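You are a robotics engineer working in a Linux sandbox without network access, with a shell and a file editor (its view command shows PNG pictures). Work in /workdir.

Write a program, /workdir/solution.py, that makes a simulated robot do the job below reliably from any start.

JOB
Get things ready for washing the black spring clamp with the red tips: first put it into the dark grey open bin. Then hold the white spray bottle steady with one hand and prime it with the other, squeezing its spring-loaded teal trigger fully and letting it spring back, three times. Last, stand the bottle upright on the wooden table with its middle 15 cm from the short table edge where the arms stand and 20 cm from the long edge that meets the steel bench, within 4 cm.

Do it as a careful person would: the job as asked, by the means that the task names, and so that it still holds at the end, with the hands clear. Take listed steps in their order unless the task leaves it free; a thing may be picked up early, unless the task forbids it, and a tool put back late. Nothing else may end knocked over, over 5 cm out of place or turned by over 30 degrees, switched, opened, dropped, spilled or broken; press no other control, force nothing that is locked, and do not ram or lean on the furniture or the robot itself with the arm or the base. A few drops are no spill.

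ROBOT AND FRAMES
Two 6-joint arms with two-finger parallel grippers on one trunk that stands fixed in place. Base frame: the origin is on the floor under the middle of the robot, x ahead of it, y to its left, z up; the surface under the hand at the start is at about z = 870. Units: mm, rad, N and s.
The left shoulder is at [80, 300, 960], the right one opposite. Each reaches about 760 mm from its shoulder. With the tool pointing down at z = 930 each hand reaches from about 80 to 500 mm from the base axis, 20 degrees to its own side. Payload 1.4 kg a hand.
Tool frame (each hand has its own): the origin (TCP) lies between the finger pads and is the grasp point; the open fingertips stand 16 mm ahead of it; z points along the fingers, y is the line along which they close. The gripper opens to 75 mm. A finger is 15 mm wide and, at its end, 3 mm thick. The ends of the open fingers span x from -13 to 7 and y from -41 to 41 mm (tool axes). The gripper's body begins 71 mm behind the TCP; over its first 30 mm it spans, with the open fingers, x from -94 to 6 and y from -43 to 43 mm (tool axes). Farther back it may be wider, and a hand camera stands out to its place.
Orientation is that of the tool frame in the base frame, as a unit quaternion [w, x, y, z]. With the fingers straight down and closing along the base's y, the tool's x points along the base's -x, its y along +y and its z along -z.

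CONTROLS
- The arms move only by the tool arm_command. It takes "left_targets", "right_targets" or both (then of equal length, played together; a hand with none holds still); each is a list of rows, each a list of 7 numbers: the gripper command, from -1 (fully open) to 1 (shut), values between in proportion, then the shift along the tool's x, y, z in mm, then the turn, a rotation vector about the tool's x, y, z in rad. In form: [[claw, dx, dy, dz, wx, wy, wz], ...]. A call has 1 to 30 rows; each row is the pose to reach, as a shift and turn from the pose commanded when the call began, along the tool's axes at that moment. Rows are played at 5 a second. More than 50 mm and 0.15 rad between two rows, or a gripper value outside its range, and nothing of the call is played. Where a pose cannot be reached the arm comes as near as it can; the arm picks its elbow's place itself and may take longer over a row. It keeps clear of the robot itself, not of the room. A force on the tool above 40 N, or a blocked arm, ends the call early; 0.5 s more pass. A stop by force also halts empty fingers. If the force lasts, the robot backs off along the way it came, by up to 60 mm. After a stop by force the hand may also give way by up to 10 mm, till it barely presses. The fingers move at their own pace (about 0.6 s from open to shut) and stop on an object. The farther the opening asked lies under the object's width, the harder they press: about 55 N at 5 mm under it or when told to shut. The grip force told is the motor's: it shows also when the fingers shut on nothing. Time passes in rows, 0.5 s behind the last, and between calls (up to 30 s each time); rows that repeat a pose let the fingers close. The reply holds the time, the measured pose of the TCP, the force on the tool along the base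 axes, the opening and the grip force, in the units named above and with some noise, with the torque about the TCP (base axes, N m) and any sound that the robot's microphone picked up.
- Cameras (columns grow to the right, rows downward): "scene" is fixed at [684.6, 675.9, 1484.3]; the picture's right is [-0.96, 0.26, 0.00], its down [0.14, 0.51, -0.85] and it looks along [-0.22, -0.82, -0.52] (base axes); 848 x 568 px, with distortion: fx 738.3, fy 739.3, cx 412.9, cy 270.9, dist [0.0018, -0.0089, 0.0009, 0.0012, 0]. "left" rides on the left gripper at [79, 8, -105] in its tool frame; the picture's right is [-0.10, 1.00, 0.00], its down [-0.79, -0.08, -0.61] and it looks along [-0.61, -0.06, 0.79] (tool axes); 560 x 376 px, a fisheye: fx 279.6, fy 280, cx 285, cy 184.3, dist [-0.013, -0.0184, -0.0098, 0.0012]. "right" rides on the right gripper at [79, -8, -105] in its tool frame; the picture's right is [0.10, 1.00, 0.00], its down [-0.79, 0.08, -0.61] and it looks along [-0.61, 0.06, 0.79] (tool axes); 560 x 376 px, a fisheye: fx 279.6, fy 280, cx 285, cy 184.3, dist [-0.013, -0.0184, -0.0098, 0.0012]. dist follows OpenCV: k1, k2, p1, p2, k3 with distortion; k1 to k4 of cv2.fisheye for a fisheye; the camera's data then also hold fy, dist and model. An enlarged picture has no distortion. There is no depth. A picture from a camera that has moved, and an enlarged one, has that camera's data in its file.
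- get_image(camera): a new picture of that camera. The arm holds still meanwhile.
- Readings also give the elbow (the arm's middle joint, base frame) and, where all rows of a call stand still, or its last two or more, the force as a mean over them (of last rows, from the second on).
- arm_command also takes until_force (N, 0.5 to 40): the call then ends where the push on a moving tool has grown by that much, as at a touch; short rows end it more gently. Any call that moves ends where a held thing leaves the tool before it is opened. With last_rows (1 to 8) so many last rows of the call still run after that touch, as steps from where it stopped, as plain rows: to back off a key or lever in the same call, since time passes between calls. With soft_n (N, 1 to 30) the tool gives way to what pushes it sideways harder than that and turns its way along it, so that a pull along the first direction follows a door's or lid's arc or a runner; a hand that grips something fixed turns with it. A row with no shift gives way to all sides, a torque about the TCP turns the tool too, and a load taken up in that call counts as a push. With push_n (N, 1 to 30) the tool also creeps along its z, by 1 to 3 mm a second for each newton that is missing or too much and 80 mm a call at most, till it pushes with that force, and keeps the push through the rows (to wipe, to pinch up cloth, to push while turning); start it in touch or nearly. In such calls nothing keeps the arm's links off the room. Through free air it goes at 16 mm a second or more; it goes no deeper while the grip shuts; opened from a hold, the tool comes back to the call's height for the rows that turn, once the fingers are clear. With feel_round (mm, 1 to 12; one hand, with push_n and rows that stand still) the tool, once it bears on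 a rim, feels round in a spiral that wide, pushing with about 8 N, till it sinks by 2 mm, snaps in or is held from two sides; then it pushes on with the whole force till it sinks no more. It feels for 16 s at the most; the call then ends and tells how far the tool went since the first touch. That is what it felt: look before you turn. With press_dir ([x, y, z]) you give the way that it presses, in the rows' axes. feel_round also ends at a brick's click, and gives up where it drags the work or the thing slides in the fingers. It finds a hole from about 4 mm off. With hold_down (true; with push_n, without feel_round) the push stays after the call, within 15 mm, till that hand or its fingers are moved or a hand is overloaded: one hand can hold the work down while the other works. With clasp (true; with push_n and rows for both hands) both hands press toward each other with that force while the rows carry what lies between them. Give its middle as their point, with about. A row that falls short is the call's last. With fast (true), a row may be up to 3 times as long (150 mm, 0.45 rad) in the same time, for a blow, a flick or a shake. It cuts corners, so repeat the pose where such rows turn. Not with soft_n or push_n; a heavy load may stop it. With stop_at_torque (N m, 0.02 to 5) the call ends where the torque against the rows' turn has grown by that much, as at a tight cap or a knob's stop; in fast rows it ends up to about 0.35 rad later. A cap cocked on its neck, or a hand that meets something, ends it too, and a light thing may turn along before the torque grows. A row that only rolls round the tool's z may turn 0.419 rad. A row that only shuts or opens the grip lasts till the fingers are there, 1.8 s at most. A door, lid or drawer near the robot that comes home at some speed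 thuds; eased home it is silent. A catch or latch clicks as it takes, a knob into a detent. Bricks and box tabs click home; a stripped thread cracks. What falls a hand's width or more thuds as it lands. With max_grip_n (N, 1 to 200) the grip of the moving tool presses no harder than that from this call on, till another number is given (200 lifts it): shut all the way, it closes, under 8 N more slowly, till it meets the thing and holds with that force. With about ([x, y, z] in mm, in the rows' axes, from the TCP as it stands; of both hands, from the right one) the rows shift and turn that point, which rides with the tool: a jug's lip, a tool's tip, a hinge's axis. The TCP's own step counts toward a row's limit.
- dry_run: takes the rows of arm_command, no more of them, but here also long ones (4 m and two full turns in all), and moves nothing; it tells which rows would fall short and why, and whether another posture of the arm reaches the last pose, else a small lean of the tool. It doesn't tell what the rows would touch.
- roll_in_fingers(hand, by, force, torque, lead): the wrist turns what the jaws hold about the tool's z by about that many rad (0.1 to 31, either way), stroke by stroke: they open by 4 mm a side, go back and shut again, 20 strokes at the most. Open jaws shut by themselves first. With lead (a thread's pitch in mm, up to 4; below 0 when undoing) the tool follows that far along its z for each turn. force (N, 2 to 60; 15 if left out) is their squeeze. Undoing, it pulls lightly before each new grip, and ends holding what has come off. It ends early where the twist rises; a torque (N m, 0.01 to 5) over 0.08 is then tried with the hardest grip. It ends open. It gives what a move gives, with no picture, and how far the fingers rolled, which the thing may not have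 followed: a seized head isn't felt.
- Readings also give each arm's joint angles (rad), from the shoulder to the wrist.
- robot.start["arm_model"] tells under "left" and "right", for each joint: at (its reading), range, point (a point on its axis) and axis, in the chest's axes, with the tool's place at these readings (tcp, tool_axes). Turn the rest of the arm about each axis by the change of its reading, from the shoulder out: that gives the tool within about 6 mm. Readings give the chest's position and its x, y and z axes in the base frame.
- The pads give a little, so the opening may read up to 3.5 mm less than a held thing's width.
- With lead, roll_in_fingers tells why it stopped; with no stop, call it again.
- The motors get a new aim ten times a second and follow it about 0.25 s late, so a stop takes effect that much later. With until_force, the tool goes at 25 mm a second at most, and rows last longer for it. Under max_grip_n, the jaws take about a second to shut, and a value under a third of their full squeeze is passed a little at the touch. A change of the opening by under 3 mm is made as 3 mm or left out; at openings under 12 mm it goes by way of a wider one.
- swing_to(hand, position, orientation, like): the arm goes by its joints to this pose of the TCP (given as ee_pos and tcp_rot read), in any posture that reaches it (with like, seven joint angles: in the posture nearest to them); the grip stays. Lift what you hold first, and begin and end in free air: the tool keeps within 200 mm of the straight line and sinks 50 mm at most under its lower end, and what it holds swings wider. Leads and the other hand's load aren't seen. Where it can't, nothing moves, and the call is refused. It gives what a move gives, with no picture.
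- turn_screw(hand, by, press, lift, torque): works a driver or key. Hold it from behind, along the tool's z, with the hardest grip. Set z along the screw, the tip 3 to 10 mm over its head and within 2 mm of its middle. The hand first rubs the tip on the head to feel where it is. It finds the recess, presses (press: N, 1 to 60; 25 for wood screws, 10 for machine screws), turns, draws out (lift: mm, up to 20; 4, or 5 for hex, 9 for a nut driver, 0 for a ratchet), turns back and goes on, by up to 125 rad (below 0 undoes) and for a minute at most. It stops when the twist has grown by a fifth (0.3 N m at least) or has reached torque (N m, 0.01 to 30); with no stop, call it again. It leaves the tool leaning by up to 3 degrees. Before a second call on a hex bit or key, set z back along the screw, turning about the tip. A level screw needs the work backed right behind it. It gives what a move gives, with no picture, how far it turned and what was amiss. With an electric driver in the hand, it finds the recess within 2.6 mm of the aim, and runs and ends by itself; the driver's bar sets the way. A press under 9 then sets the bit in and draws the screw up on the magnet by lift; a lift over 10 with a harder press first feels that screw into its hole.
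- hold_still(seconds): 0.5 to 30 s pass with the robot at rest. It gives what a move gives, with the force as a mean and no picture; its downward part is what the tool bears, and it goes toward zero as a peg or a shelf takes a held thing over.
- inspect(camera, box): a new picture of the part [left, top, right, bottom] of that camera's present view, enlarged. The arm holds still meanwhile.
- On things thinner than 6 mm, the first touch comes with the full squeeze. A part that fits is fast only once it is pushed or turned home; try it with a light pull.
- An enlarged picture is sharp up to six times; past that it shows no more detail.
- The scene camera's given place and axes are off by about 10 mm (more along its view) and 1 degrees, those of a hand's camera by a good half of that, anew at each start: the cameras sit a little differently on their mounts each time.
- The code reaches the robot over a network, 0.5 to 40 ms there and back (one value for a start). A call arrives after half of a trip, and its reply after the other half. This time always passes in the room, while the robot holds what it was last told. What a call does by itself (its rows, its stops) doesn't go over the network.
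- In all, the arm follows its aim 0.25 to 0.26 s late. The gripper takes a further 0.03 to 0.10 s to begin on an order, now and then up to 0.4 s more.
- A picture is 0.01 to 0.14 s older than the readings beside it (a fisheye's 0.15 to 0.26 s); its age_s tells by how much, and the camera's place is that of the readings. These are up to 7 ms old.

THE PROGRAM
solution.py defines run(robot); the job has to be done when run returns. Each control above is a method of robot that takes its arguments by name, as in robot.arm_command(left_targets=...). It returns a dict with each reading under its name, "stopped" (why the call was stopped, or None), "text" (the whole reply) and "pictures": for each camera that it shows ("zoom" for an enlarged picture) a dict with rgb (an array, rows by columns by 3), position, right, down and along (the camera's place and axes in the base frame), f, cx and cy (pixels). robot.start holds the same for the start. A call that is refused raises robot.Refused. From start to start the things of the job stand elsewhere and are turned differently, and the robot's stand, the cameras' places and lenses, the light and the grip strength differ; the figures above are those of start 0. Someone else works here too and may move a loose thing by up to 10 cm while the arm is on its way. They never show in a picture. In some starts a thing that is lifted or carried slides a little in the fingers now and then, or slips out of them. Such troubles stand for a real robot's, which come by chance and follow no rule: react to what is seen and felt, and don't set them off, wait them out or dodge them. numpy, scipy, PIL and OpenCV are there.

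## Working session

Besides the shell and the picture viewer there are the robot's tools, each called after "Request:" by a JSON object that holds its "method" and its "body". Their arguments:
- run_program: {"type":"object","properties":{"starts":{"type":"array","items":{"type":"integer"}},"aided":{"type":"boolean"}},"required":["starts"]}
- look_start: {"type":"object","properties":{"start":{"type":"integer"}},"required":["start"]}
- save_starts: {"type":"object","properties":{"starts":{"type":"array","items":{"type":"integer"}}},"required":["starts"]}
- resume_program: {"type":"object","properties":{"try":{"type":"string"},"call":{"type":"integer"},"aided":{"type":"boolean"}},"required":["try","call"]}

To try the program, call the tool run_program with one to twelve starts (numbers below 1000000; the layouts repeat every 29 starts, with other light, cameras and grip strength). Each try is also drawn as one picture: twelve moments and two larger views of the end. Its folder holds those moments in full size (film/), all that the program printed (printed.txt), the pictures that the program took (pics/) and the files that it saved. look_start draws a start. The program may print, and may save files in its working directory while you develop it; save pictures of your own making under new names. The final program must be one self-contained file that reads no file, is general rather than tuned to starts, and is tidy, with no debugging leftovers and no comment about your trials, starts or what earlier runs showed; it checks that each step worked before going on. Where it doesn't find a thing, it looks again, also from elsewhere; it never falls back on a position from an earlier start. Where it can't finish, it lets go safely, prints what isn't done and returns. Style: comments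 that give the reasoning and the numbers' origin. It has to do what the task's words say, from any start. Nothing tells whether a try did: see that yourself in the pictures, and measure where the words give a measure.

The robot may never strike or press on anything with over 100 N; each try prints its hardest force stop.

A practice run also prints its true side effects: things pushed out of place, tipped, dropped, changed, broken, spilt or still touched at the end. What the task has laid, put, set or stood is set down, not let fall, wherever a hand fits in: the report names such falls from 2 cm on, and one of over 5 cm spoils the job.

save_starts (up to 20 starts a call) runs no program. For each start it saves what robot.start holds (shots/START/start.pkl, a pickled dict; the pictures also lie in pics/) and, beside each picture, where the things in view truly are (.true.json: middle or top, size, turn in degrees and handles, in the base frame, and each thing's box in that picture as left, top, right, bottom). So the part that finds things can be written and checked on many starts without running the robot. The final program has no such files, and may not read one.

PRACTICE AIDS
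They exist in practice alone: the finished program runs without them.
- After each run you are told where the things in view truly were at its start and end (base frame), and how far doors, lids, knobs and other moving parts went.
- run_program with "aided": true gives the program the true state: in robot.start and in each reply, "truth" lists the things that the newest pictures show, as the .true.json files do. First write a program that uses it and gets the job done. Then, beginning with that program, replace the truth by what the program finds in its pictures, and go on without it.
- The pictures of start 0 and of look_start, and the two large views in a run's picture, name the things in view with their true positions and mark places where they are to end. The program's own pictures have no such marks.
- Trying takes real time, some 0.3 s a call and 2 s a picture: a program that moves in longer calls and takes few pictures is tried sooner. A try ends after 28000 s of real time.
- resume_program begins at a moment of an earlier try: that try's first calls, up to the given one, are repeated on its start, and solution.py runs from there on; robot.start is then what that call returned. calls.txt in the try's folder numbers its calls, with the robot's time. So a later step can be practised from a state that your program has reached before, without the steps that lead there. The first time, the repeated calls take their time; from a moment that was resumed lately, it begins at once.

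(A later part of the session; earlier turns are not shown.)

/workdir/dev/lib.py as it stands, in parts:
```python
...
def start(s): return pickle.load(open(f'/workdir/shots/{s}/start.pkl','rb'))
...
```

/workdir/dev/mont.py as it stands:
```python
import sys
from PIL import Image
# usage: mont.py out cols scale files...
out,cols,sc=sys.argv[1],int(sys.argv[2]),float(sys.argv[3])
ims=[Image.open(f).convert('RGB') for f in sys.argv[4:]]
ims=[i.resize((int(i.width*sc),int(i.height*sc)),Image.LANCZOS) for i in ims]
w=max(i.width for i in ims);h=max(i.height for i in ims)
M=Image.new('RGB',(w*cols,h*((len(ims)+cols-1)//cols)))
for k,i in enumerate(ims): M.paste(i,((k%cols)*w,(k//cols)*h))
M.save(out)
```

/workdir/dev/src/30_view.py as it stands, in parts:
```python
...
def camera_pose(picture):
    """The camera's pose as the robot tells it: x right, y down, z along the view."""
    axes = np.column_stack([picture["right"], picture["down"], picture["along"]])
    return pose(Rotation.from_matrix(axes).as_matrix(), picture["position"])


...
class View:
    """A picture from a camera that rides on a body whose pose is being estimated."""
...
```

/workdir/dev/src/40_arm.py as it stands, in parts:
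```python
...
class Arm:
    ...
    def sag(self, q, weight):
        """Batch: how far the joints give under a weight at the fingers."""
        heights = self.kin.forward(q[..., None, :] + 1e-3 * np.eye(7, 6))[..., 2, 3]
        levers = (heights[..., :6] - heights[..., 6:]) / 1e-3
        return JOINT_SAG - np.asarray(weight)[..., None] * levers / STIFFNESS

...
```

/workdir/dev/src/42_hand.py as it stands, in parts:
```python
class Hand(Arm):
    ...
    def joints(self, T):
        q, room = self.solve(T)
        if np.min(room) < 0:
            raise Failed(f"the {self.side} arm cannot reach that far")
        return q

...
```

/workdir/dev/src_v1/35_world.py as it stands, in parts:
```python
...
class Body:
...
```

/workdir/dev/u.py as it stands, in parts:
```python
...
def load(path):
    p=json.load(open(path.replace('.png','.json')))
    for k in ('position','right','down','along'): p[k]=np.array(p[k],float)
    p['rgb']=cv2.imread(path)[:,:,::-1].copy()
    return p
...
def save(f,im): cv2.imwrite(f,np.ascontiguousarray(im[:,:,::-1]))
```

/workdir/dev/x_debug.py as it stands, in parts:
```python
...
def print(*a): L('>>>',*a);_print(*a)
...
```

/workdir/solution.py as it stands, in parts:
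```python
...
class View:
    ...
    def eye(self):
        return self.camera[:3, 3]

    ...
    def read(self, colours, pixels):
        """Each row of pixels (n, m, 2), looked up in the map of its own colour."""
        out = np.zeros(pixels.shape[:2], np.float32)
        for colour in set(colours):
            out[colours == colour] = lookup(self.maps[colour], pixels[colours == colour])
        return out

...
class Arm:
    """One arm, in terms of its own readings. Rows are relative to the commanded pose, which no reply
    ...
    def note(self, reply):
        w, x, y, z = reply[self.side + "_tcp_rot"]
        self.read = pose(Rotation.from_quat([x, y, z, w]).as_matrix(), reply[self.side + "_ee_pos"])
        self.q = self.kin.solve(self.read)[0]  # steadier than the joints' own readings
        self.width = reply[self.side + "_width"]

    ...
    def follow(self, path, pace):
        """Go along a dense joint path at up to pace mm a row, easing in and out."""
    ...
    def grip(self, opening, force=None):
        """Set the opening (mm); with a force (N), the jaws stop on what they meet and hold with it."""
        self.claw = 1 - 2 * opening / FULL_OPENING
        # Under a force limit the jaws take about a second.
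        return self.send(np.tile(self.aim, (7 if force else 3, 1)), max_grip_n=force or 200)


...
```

View /tmp/m.png

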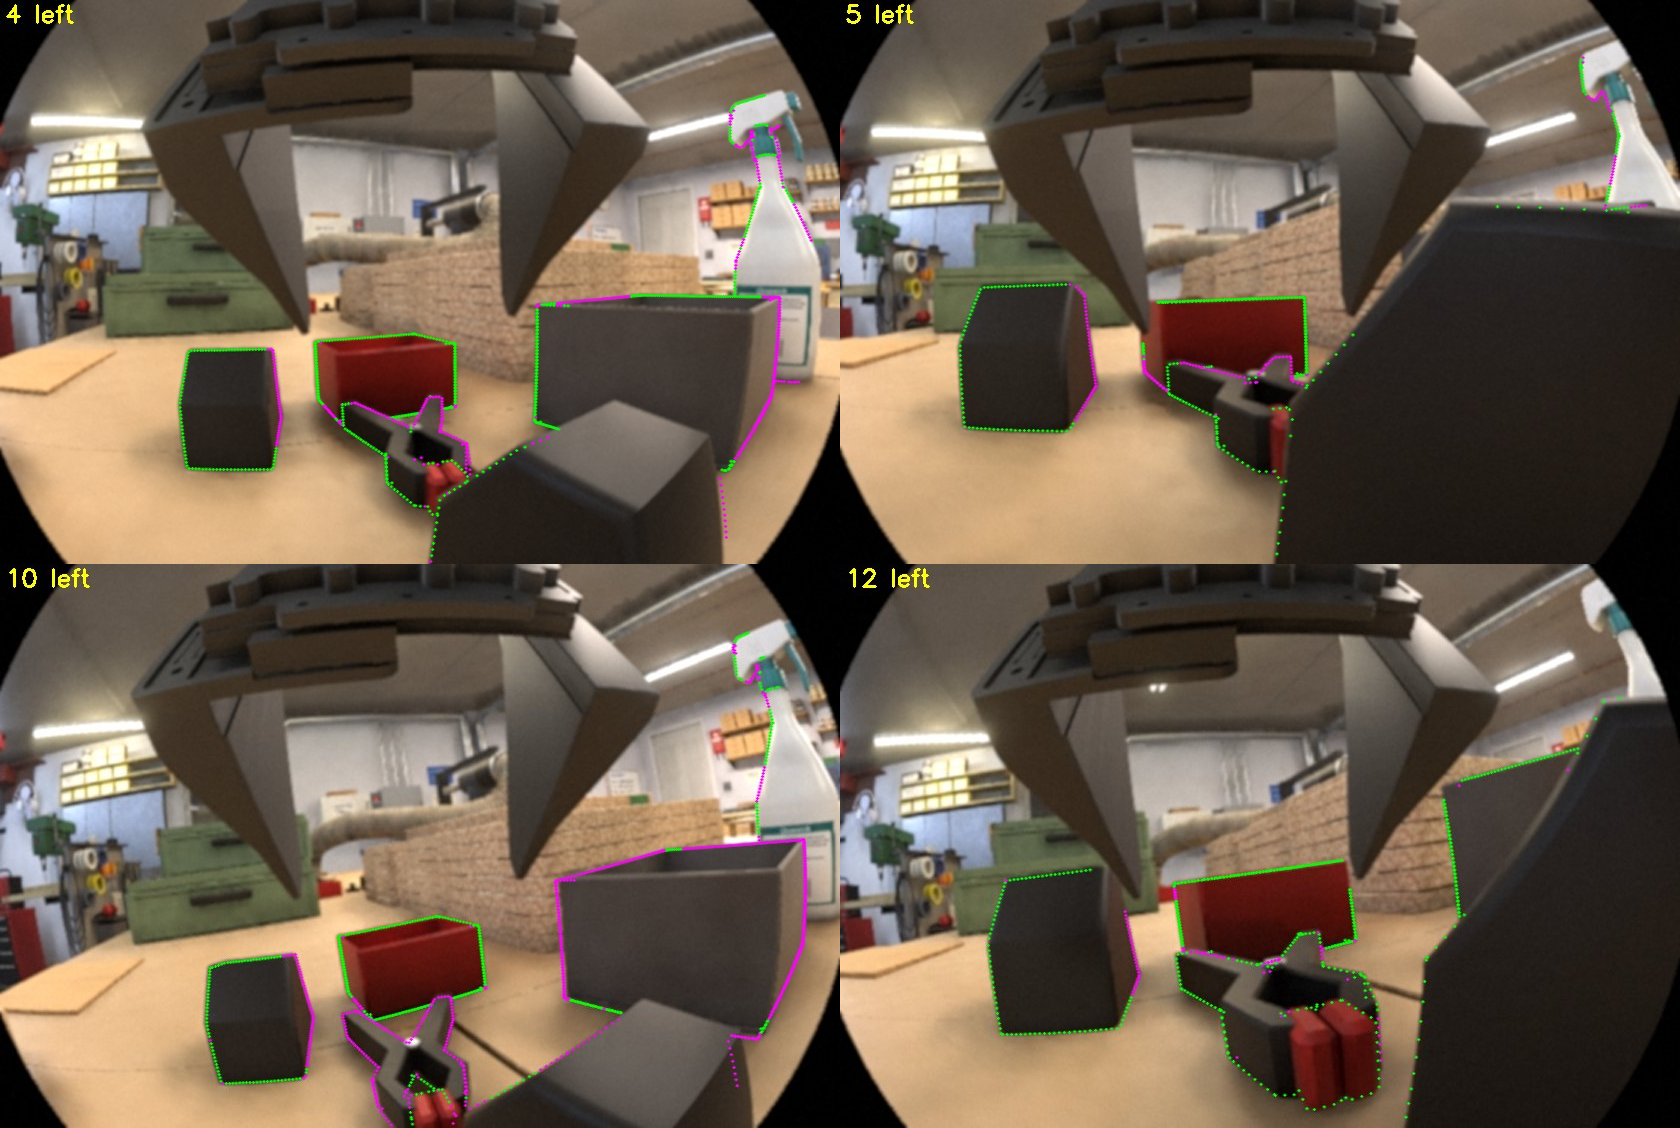

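```bash
cd /workdir; cat > /tmp/x_exp.py <<'E'

def run(robot):
    a=Arm(robot,'left')
    def tr(r): return [[v for k,v in t.items() if k in('centre','yaw','tilt')] for t in r.get('truth') or [] if t['name']=='spring clamp']
    a.claw=1.0
    r=a.grip(0,40);print('grip',a.width,r['left_grip_force'],tr(r))
    a.weight=1.6
    for i in range(3):
        try:
            a.follow([a.q-np.radians(4)*np.eye(6)[1]],12)
        except Failed as e: print('F',e)
        r=robot.hold_still(seconds=0.5);a.note(r)
        print(i,a.read[2,3].round(),a.width,r['left_grip_force'],tr(r))
E
cat dev/src/[0-4]*.py /tmp/x_exp.py > solution.py
```

```text
(no output)
```

Request:
{"method": "resume_program", "body": {"try": "023_start6", "call": 38, "aided": true}}

```text
start 6: the program ran to its end; ended at 109 s after 7 calls; force stops 0; side effects: spring clamp is still touched; picture: runs/025_start6/film.png
truly, at the start (base frame, mm): spring clamp middle [749.0, 220.0, 879.0], turned 80.0 degrees; parts bin middle [705.0, 44.0, 910.0], turned 99.0 degrees; spray bottle middle [668.0, -120.0, 1005.0], turned 0.0 degrees; spray bottle trigger middle [631.0, -120.0, 1095.0], turned to -0.0 degrees (shut 0.0, open 20.0); work table middle [2000.0, 140.0, 435.0], turned 0.0 degrees; hold-down block middle [618.0, 225.0, 900.0], turned 10.0 degrees; routing jig middle [570.0, 555.0, 895.0], turned -2.0 degrees; hold-down block middle [808.0, 310.0, 900.0], turned 170.0 degrees; wood screw middle [812.0, -235.0, 873.0], turned 30.0 degrees; hex nut middle [820.0, -270.0, 874.0], turned 20.0 degrees; hex nut middle [817.0, -200.0, 874.0], turned 0.0 degrees
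truly, at the end (base frame, mm): spring clamp middle [741.0, 241.0, 982.0], turned 76.0 degrees; parts bin middle [705.0, 44.0, 910.0], turned 99.0 degrees; spray bottle middle [668.0, -120.0, 1005.0], turned 0.0 degrees; spray bottle trigger middle [631.0, -120.0, 1095.0], turned to -0.0 degrees (shut 0.0, open 20.0); work table middle [2000.0, 140.0, 435.0], turned 0.0 degrees; hold-down block middle [808.0, 310.0, 900.0], turned 170.0 degrees; hold-down block middle [618.0, 225.0, 900.0], turned 10.0 degrees; parts tub middle [854.0, 200.0, 895.0], turned 2.0 degrees; routing jig middle [570.0, 555.0, 895.0], turned -2.0 degrees; serving board middle [958.0, -101.0, 966.0], turned -1.0 degrees; serving board middle [958.0, -102.0, 949.0], turned -1.0 degrees; serving board middle [960.0, -103.0, 984.0], turned -1.0 degrees; serving board middle [958.0, -102.0, 931.0], turned -1.0 degrees; serving board middle [960.0, -101.0, 914.0], turned -1.0 degrees; serving board middle [958.0, -102.0, 896.0], turned -1.0 degrees; serving board middle [960.0, -102.0, 879.0], turned -1.0 degrees
truly, parts that move: spray bottle trigger turns from 0 (shut) to 20 (open) degrees: -0 at the start, -0 to -0 on the way, -0 at the end
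grip 49.2 38.0 [[[736.0, 242.0, 879.0], 79.0, 0]]
0 926.0 49.2 38.3 [[[736.0, 242.0, 907.0], 79.0, 2]]
1 962.0 48.2 32.2 [[[741.0, 242.0, 943.0], 76.0, 5]]
2 1000.0 48.2 32.2 [[[741.0, 241.0, 982.0], 76.0, 8]]
```

```bash
cd /workdir; ls runs/023_start6/pics | head -50; cat dev/lib.py | head -40
```

```text
000_left.json
000_left.png
000_right.json
000_right.png
000_scene.json
000_scene.png
001_scene.json
001_scene.png
008_right.json
008_right.png
012_left.json
012_left.png
016_left.json
016_left.png
018_left.json
018_left.png
031_scene.json
031_scene.png
035_scene.json
035_scene.png
036_scene.json
036_scene.png
040_scene.json
040_scene.png
044_left.json
044_left.png
045_scene.json
045_scene.png
047_left.json
047_left.png
056_scene.json
056_scene.png
060_scene.json
060_scene.png
061_scene.json
061_scene.png
065_scene.json
065_scene.png
import sys,glob,time;sys.path.insert(0,'/workdir/dev')
from u import *
for _f in sorted(glob.glob('/workdir/dev/src/[0-9]*.py')): exec(compile(open(_f).read(),_f,'exec'))
def start(s): return pickle.load(open(f'/workdir/shots/{s}/start.pkl','rb'))
def truth(s):
    T={}
    for k in (s%29,s%29+29):
      for c in ['left','right','scene']:
        try: L=json.load(open(f'/workdir/shots/{k}/pics/000_{c}.true.json'))['things']
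        except FileNotFoundError: continue
        for x in L: T[(x['name'],tuple(x['centre']))]=x
    out={}
    for t in T.values():
        c=t['centre'];y=np.radians(t.get('yaw',0))
        if t['name']=='spring clamp': out['clamp']=on_table(c[0],c[1],y)
        if t['name']=='parts bin': out['bin']=on_table(c[0],c[1],y)
        if t['name']=='parts tub' and c[0]<1000: out['tub']=on_table(c[0],c[1],y)
        if t['name']=='spray bottle': out['bottle']=on_table(c[0]+1.5,c[1],y+np.pi)
        if t['name']=='work table': out['table']=on_table(c[0]-1550,c[1]-540,0)
        if t['name']=='hold-down block' and c[0]<1000: out['block1' if t['yaw']<90 else 'block2']=on_table(c[0],c[1],y)
    if 'tub' not in out and 'block2' in out: out['tub']=on_table(out['block2'][0,3]+45,out['block2'][1,3]-110,np.radians(3))
    if 'block2' not in out and 'block1' in out: out['block2']=on_table(out['block1'][0,3]+190,out['block1'][1,3]+85,np.radians(170))
    if 'tub' not in out: out['tub']=on_table(out['block2'][0,3]+45,out['block2'][1,3]-110,np.radians(3))
    return out
def overlay(W,view,scale=1,names=None):
    im=cv2.resize(view.picture['rgb'],None,fx=scale,fy=scale,interpolation=cv2.INTER_CUBIC).copy()
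    for n in names or W.things():
        X,N,C=W.contour(view,n)
        if not len(X): continue
        o,h,px=view.edges(X,N,C,4);uv=view.project(X)[0]
        for p,g in zip(uv,(h>0)&(abs(o)<np.maximum(1.5*px,2))):
            cv2.circle(im,tuple(((p+.5)*scale*8-4).astype(int)),6,(0,255,0) if g else (255,0,255),-1,cv2.LINE_AA,3)
    return im
```

```bash
cd /workdir; cat > dev/t_maps.py <<'E'
exec(open('/workdir/dev/lib.py').read())
from PIL import Image
def loadpic(f):
    d=json.load(open(f[:-4]+'.json'));d=d.get('camera',d) if isinstance(d.get('camera'),dict) else d
    d['rgb']=np.array(Image.open(f).convert('RGB'));return d
if __name__=='__main__':
  ims=[]
  for f in sys.argv[2:]:
    p=loadpic(f);v=View(p,Body(camera_pose(p)),np.eye(4));print(f,v.wood)
    m=np.dstack([v.maps[k] for k in sys.argv[1].split(',')]*3)[...,:3]*255
    im=np.hstack([p['rgb'],m.astype(np.uint8)])
    ims.append(im[::-1,::-1] if im.shape[0]<400 else cv2.resize(im,(1120,376)))
  Image.fromarray(np.vstack(ims)).save('/tmp/m.png')
E
python3 dev/t_maps.py dark runs/023_start6/pics/0{16,44,47}_left.png
```

```text
runs/023_start6/pics/016_left.png [125.51 104.11  82.99]
runs/023_start6/pics/044_left.png [95.99 80.43 63.75]
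runs/023_start6/pics/047_left.png [186.5  151.39 112.3 ]
```

View /tmp/m.png

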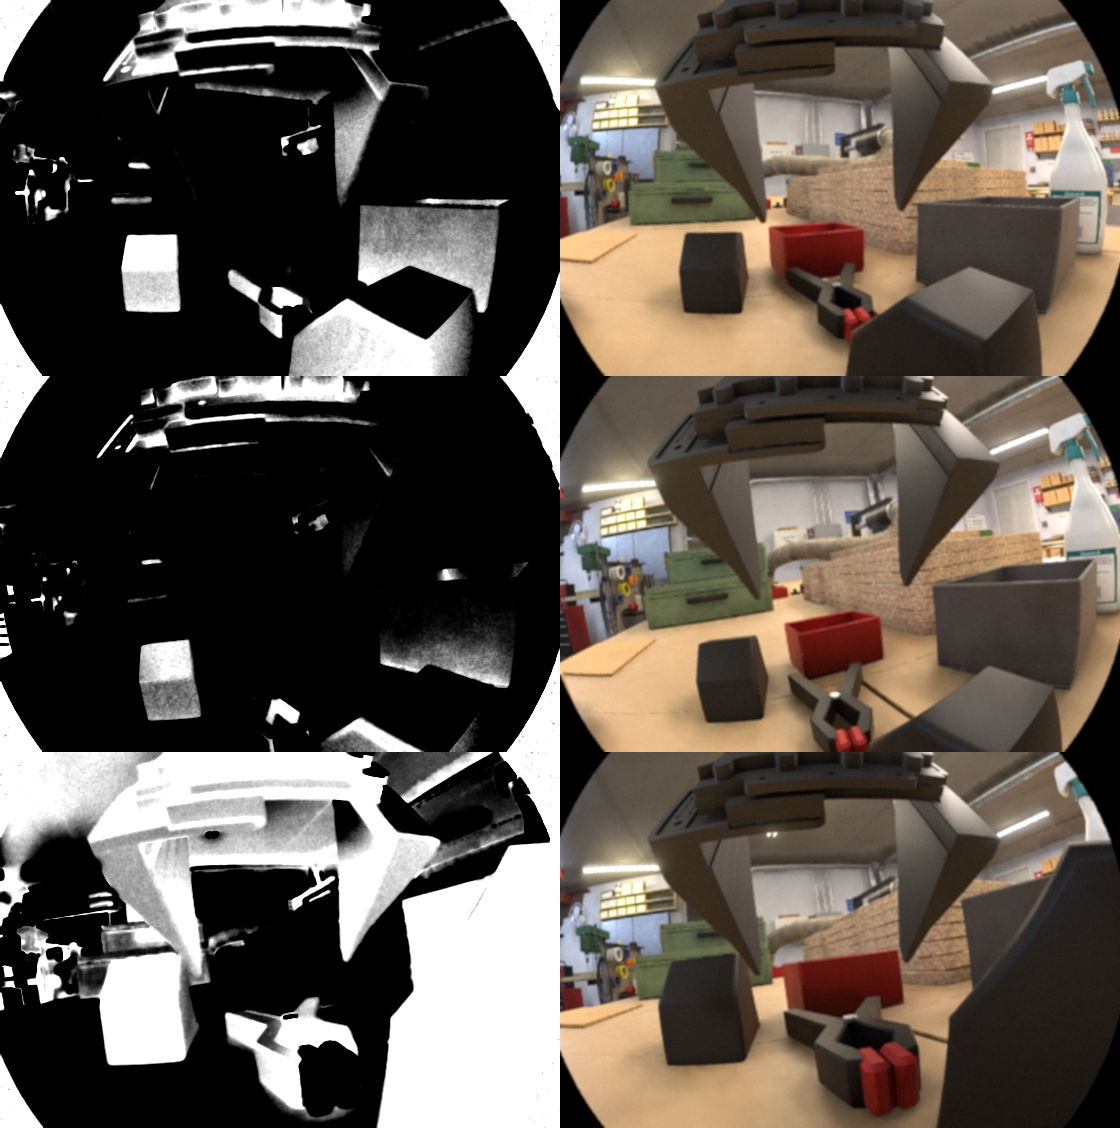

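```bash
cd /workdir
cat > /tmp/x_exp.py <<'E'

def run(robot):
    import re
    out=open('dry.txt','w')
    for claw in (-1,):
      for k in range(6):
        for sg in (1,-1):
            rows=[]
            for i in range(1,9):
                r=[claw]+[0]*6;r[1+k]=sg*i*(3 if k<3 else 0.03);rows.append(r)
            t=robot.dry_run(left_targets=rows)['text']
            out.write(f'{claw} {k} {sg} {t[:420]}\n')
E
cat dev/src/[0-4]*.py /tmp/x_exp.py > solution.py
```

```text
(no output)
```

Request:
{"method": "resume_program", "body": {"try": "023_start25", "call": 61}}

```text
start 25: the program ran to its end; ended at 148 s after 12 calls; force stops 0; side effects: spray is still touched; picture: runs/026_start25/film.png
truly, at the start (base frame, mm): spring clamp middle [691.0, 274.0, 879.0], turned 80.0 degrees; parts bin middle [723.0, 48.0, 910.0], turned 52.0 degrees; spray bottle middle [668.0, -120.0, 1005.0], turned 0.0 degrees; spray bottle trigger middle [631.0, -120.0, 1095.0], turned to -0.0 degrees (shut 0.0, open 20.0); work table middle [2000.0, 140.0, 435.0], turned 0.0 degrees; hold-down block middle [560.0, 279.0, 900.0], turned 10.0 degrees; routing jig middle [570.0, 555.0, 895.0], turned -2.0 degrees; hold-down block middle [750.0, 364.0, 900.0], turned 170.0 degrees; parts tub middle [795.0, 254.0, 895.0], turned 3.0 degrees; wood screw middle [812.0, -235.0, 873.0], turned 30.0 degrees; hex nut middle [820.0, -270.0, 874.0], turned 20.0 degrees; hex nut middle [817.0, -200.0, 874.0], turned 0.0 degrees
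truly, at the end (base frame, mm): spring clamp middle [720.0, 45.0, 883.0], turned 41.0 degrees; parts bin middle [724.0, 46.0, 910.0], turned 53.0 degrees; spray bottle middle [588.0, -127.0, 1005.0], turned 5.0 degrees; spray bottle trigger middle [552.0, -131.0, 1095.0], turned to -0.0 degrees (shut 0.0, open 20.0); work table middle [2000.0, 140.0, 435.0], turned 0.0 degrees; hex nut middle [817.0, -200.0, 874.0], turned 0.0 degrees; wood screw middle [812.0, -235.0, 873.0], turned 30.0 degrees; hex nut middle [820.0, -270.0, 874.0], turned 20.0 degrees; hex key middle [819.0, -336.0, 872.0], turned 0.0 degrees; serving board middle [960.0, -103.0, 984.0], turned -1.0 degrees; serving board middle [958.0, -101.0, 966.0], turned -1.0 degrees; wood screw middle [825.0, -360.0, 873.0], turned 4.0 degrees; serving board middle [958.0, -102.0, 949.0], turned -1.0 degrees; serving board middle [958.0, -102.0, 931.0], turned -1.0 degrees; serving board middle [960.0, -101.0, 914.0], turned -1.0 degrees; serving board middle [958.0, -102.0, 896.0], turned -1.0 degrees
truly, parts that move: spray bottle trigger turns from 0 (shut) to 20 (open) degrees: -0 at the start, -0 to 20 on the way, -0 at the end
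```

```bash
cd /workdir; cat runs/026*/dry.txt
```

```text
-1 0 1 every row is in reach
-1 0 -1 every row is in reach
-1 1 1 every row is in reach
-1 1 -1 every row is in reach
-1 2 1 every row is in reach
-1 2 -1 every row is in reach
-1 3 1 left hand would fall short: row 8 (row 8: the arm can't take that pose from this posture; short by 3.0 mm and 0.052 rad; no clear posture reaches the last pose from here; it does with the tool turned by [0.0, 0.052, 0.262] rad about the base axes)
-1 3 -1 every row is in reach
-1 4 1 every row is in reach
-1 4 -1 every row is in reach
-1 5 1 every row is in reach
-1 5 -1 every row is in reach
```

```bash
cd /workdir; cat > dev/t_joints.py <<'E'
exec(open('/workdir/dev/lib.py').read())
class F:
    def __init__(s): s.start=start(0)
arms={1:Arm(F(),'left'),0:Arm(F(),'right')}
for run in sys.argv[1:]:
    D=np.loadtxt(f'/workdir/runs/{run}/joints.txt');print(run)
    for d in D[D[:,1]>0]:
        a=arms[int(d[0])];q=np.radians(d[27:33]);s=np.degrees(a.sag(q,1.)-a.sag(q,0.))
        print(' w',d[1],'move',d[9:15].round(1),'res',d[15:21].round(1),'sag/N',s.round(2),'dw %.2f'%(s@d[15:21]/(s@s)))
E
python3 dev/t_joints.py 023_start25 023_start10 022_start25
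```

```text
023_start25
 w 1.6 move [ 0. -1.  0.  0.  0.  0.] res [-0.1  0.2  0.4  1.1 -0.2  0.3] sag/N [ 0.    0.44  0.27  0.67 -0.17 -0.  ] dw 1.34
 w 1.6 move [0.  3.1 0.  0.  0.  0. ] res [-0.2 -0.6  0.1 -0.8 -0.1 -0.3] sag/N [ 0.    0.41  0.29  0.86 -0.14 -0.01] dw -0.88
 w 1.6 move [0. 0. 0. 0. 0. 0.] res [-0.1 -0.7  0.3 -0.9 -0.  -0. ] sag/N [ 0.    0.46  0.3   0.9  -0.11 -0.  ] dw -0.91
 w 1.6 move [0. 0. 0. 0. 0. 0.] res [-0.  -1.   0.4 -0.8  0.  -0.1] sag/N [ 0.    0.48  0.3   0.92 -0.1  -0.  ] dw -0.93
 w 1.6 move [0.  1.3 0.  0.  0.  0. ] res [-0.1 -0.1 -1.9  1.3  0.2 -0.2] sag/N [ 0.    0.48  0.3   0.85 -0.14  0.  ] dw 0.40
023_start10
 w 1.6 move [ 0. -1.  0.  0.  0.  0.] res [-0.  -0.1  0.7  0.1 -0.3  0.1] sag/N [ 0.    0.43  0.26  0.63 -0.28 -0.02] dw 0.38
 w 1.6 move [ 0. -1.  0.  0.  0.  0.] res [ 0.  -0.1 -0.7  0.7 -0.1 -0.2] sag/N [ 0.    0.44  0.27  0.66 -0.19 -0.01] dw 0.29
 w 1.6 move [0.  3.9 0.  0.  0.  0. ] res [-0.2 -0.6  0.9 -0.4  0.3  0.3] sag/N [ 0.    0.32  0.22  0.34 -0.27 -0.02] dw -0.68
 w 1.6 move [0. 0. 0. 0. 0. 0.] res [-0.2 -0.5  0.1 -1.1 -0.1 -0.3] sag/N [ 0.    0.36  0.22  0.38 -0.23 -0.01] dw -1.53
 w 1.6 move [0. 0. 0. 0. 0. 0.] res [-0.3 -0.8  0.1 -0.8 -0.2 -0.4] sag/N [ 0.    0.38  0.23  0.46 -0.22 -0.02] dw -1.28
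 w 1.6 move [0. 0. 0. 0. 0. 0.] res [-0.   0.1  0.1 -0.1 -0.1  0.3] sag/N [ 0.    0.38  0.24  0.48 -0.22 -0.02] dw 0.08
 w 1.6 move [0.  1.6 0.  0.  0.  0. ] res [ 0.1 -0.3 -1.2  0.5  0.2  0.1] sag/N [ 0.    0.38  0.21  0.3  -0.24  0.  ] dw -0.84
022_start25
 w 1.6 move [ 0. -1.  0.  0.  0.  0.] res [-0.1 -0.2  0.9  0.6 -0.4 -0.1] sag/N [ 0.    0.44  0.27  0.67 -0.17 -0.  ] dw 0.80
 w 1.6 move [0. 0. 0. 0. 0. 0.] res [ 0.   0.1 -1.7 -0.1  0.3 -0. ] sag/N [ 0.    0.48  0.3   0.94 -0.09 -0.01] dw -0.47
 w 1.6 move [0. 0. 0. 0. 0. 0.] res [ 0.  -0.7  0.2  0.1  0.2 -0.2] sag/N [ 0.    0.24  0.18  0.12  0.01 -0.  ] dw -1.01
 w 1.6 move [0. 0. 0. 0. 0. 0.] res [-0.1  0.  -1.7  0.   0.1  0.3] sag/N [ 0.    0.48  0.31  0.95 -0.09 -0.01] dw -0.38
 w 1.6 move [0. 0. 0. 0. 0. 0.] res [-0.3 -0.6  0.2 -0.  -0.2 -0.3] sag/N [ 0.    0.24  0.18  0.13 -0.   -0.  ] dw -0.99
 w 1.6 move [0. 0. 0. 0. 0. 0.] res [ 0.  -0.1 -1.   0.2  0.   0.3] sag/N [ 0.    0.48  0.31  0.96 -0.08 -0.01] dw -0.14
 w 1.6 move [0. 0. 0. 0. 0. 0.] res [ 0.  -0.5 -0.2 -0.7 -0.1  0.1] sag/N [ 0.    0.48  0.31  0.93 -0.09 -0.01] dw -0.80
 w 1.6 move [0. 0. 0. 0. 0. 0.] res [ 0.1 -0.   0.  -1.3  0.2 -0.1] sag/N [ 0.    0.48  0.31  0.94 -0.09 -0.01] dw -0.98
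 w 1.6 move [0. 0. 0. 0. 0. 0.] res [ 0.  -0.  -0.3  0.1  0.   0.1] sag/N [ 0.    0.48  0.31  0.94 -0.09 -0.01] dw -0.01
 w 1.6 move [0.  1.1 0.  0.  0.  0. ] res [-0.2 -0.1 -0.5  0.5 -0.1 -0. ] sag/N [ 0.    0.49  0.3   0.88 -0.13 -0.  ] dw 0.20
```

```bash
cd /workdir; python3 dev/mont.py /tmp/m.png 2 0.8 runs/023_start10/ov09.jpg runs/023_start10/ov10.jpg; ls runs/023_start10/pics | grep left.png
```

```text
000_left.png
012_left.png
016_left.png
018_left.png
027_left.png
039_left.png
042_left.png
050_left.png
053_left.png
054_left.png
056_left.png
057_left.png
101_left.png
103_left.png
```

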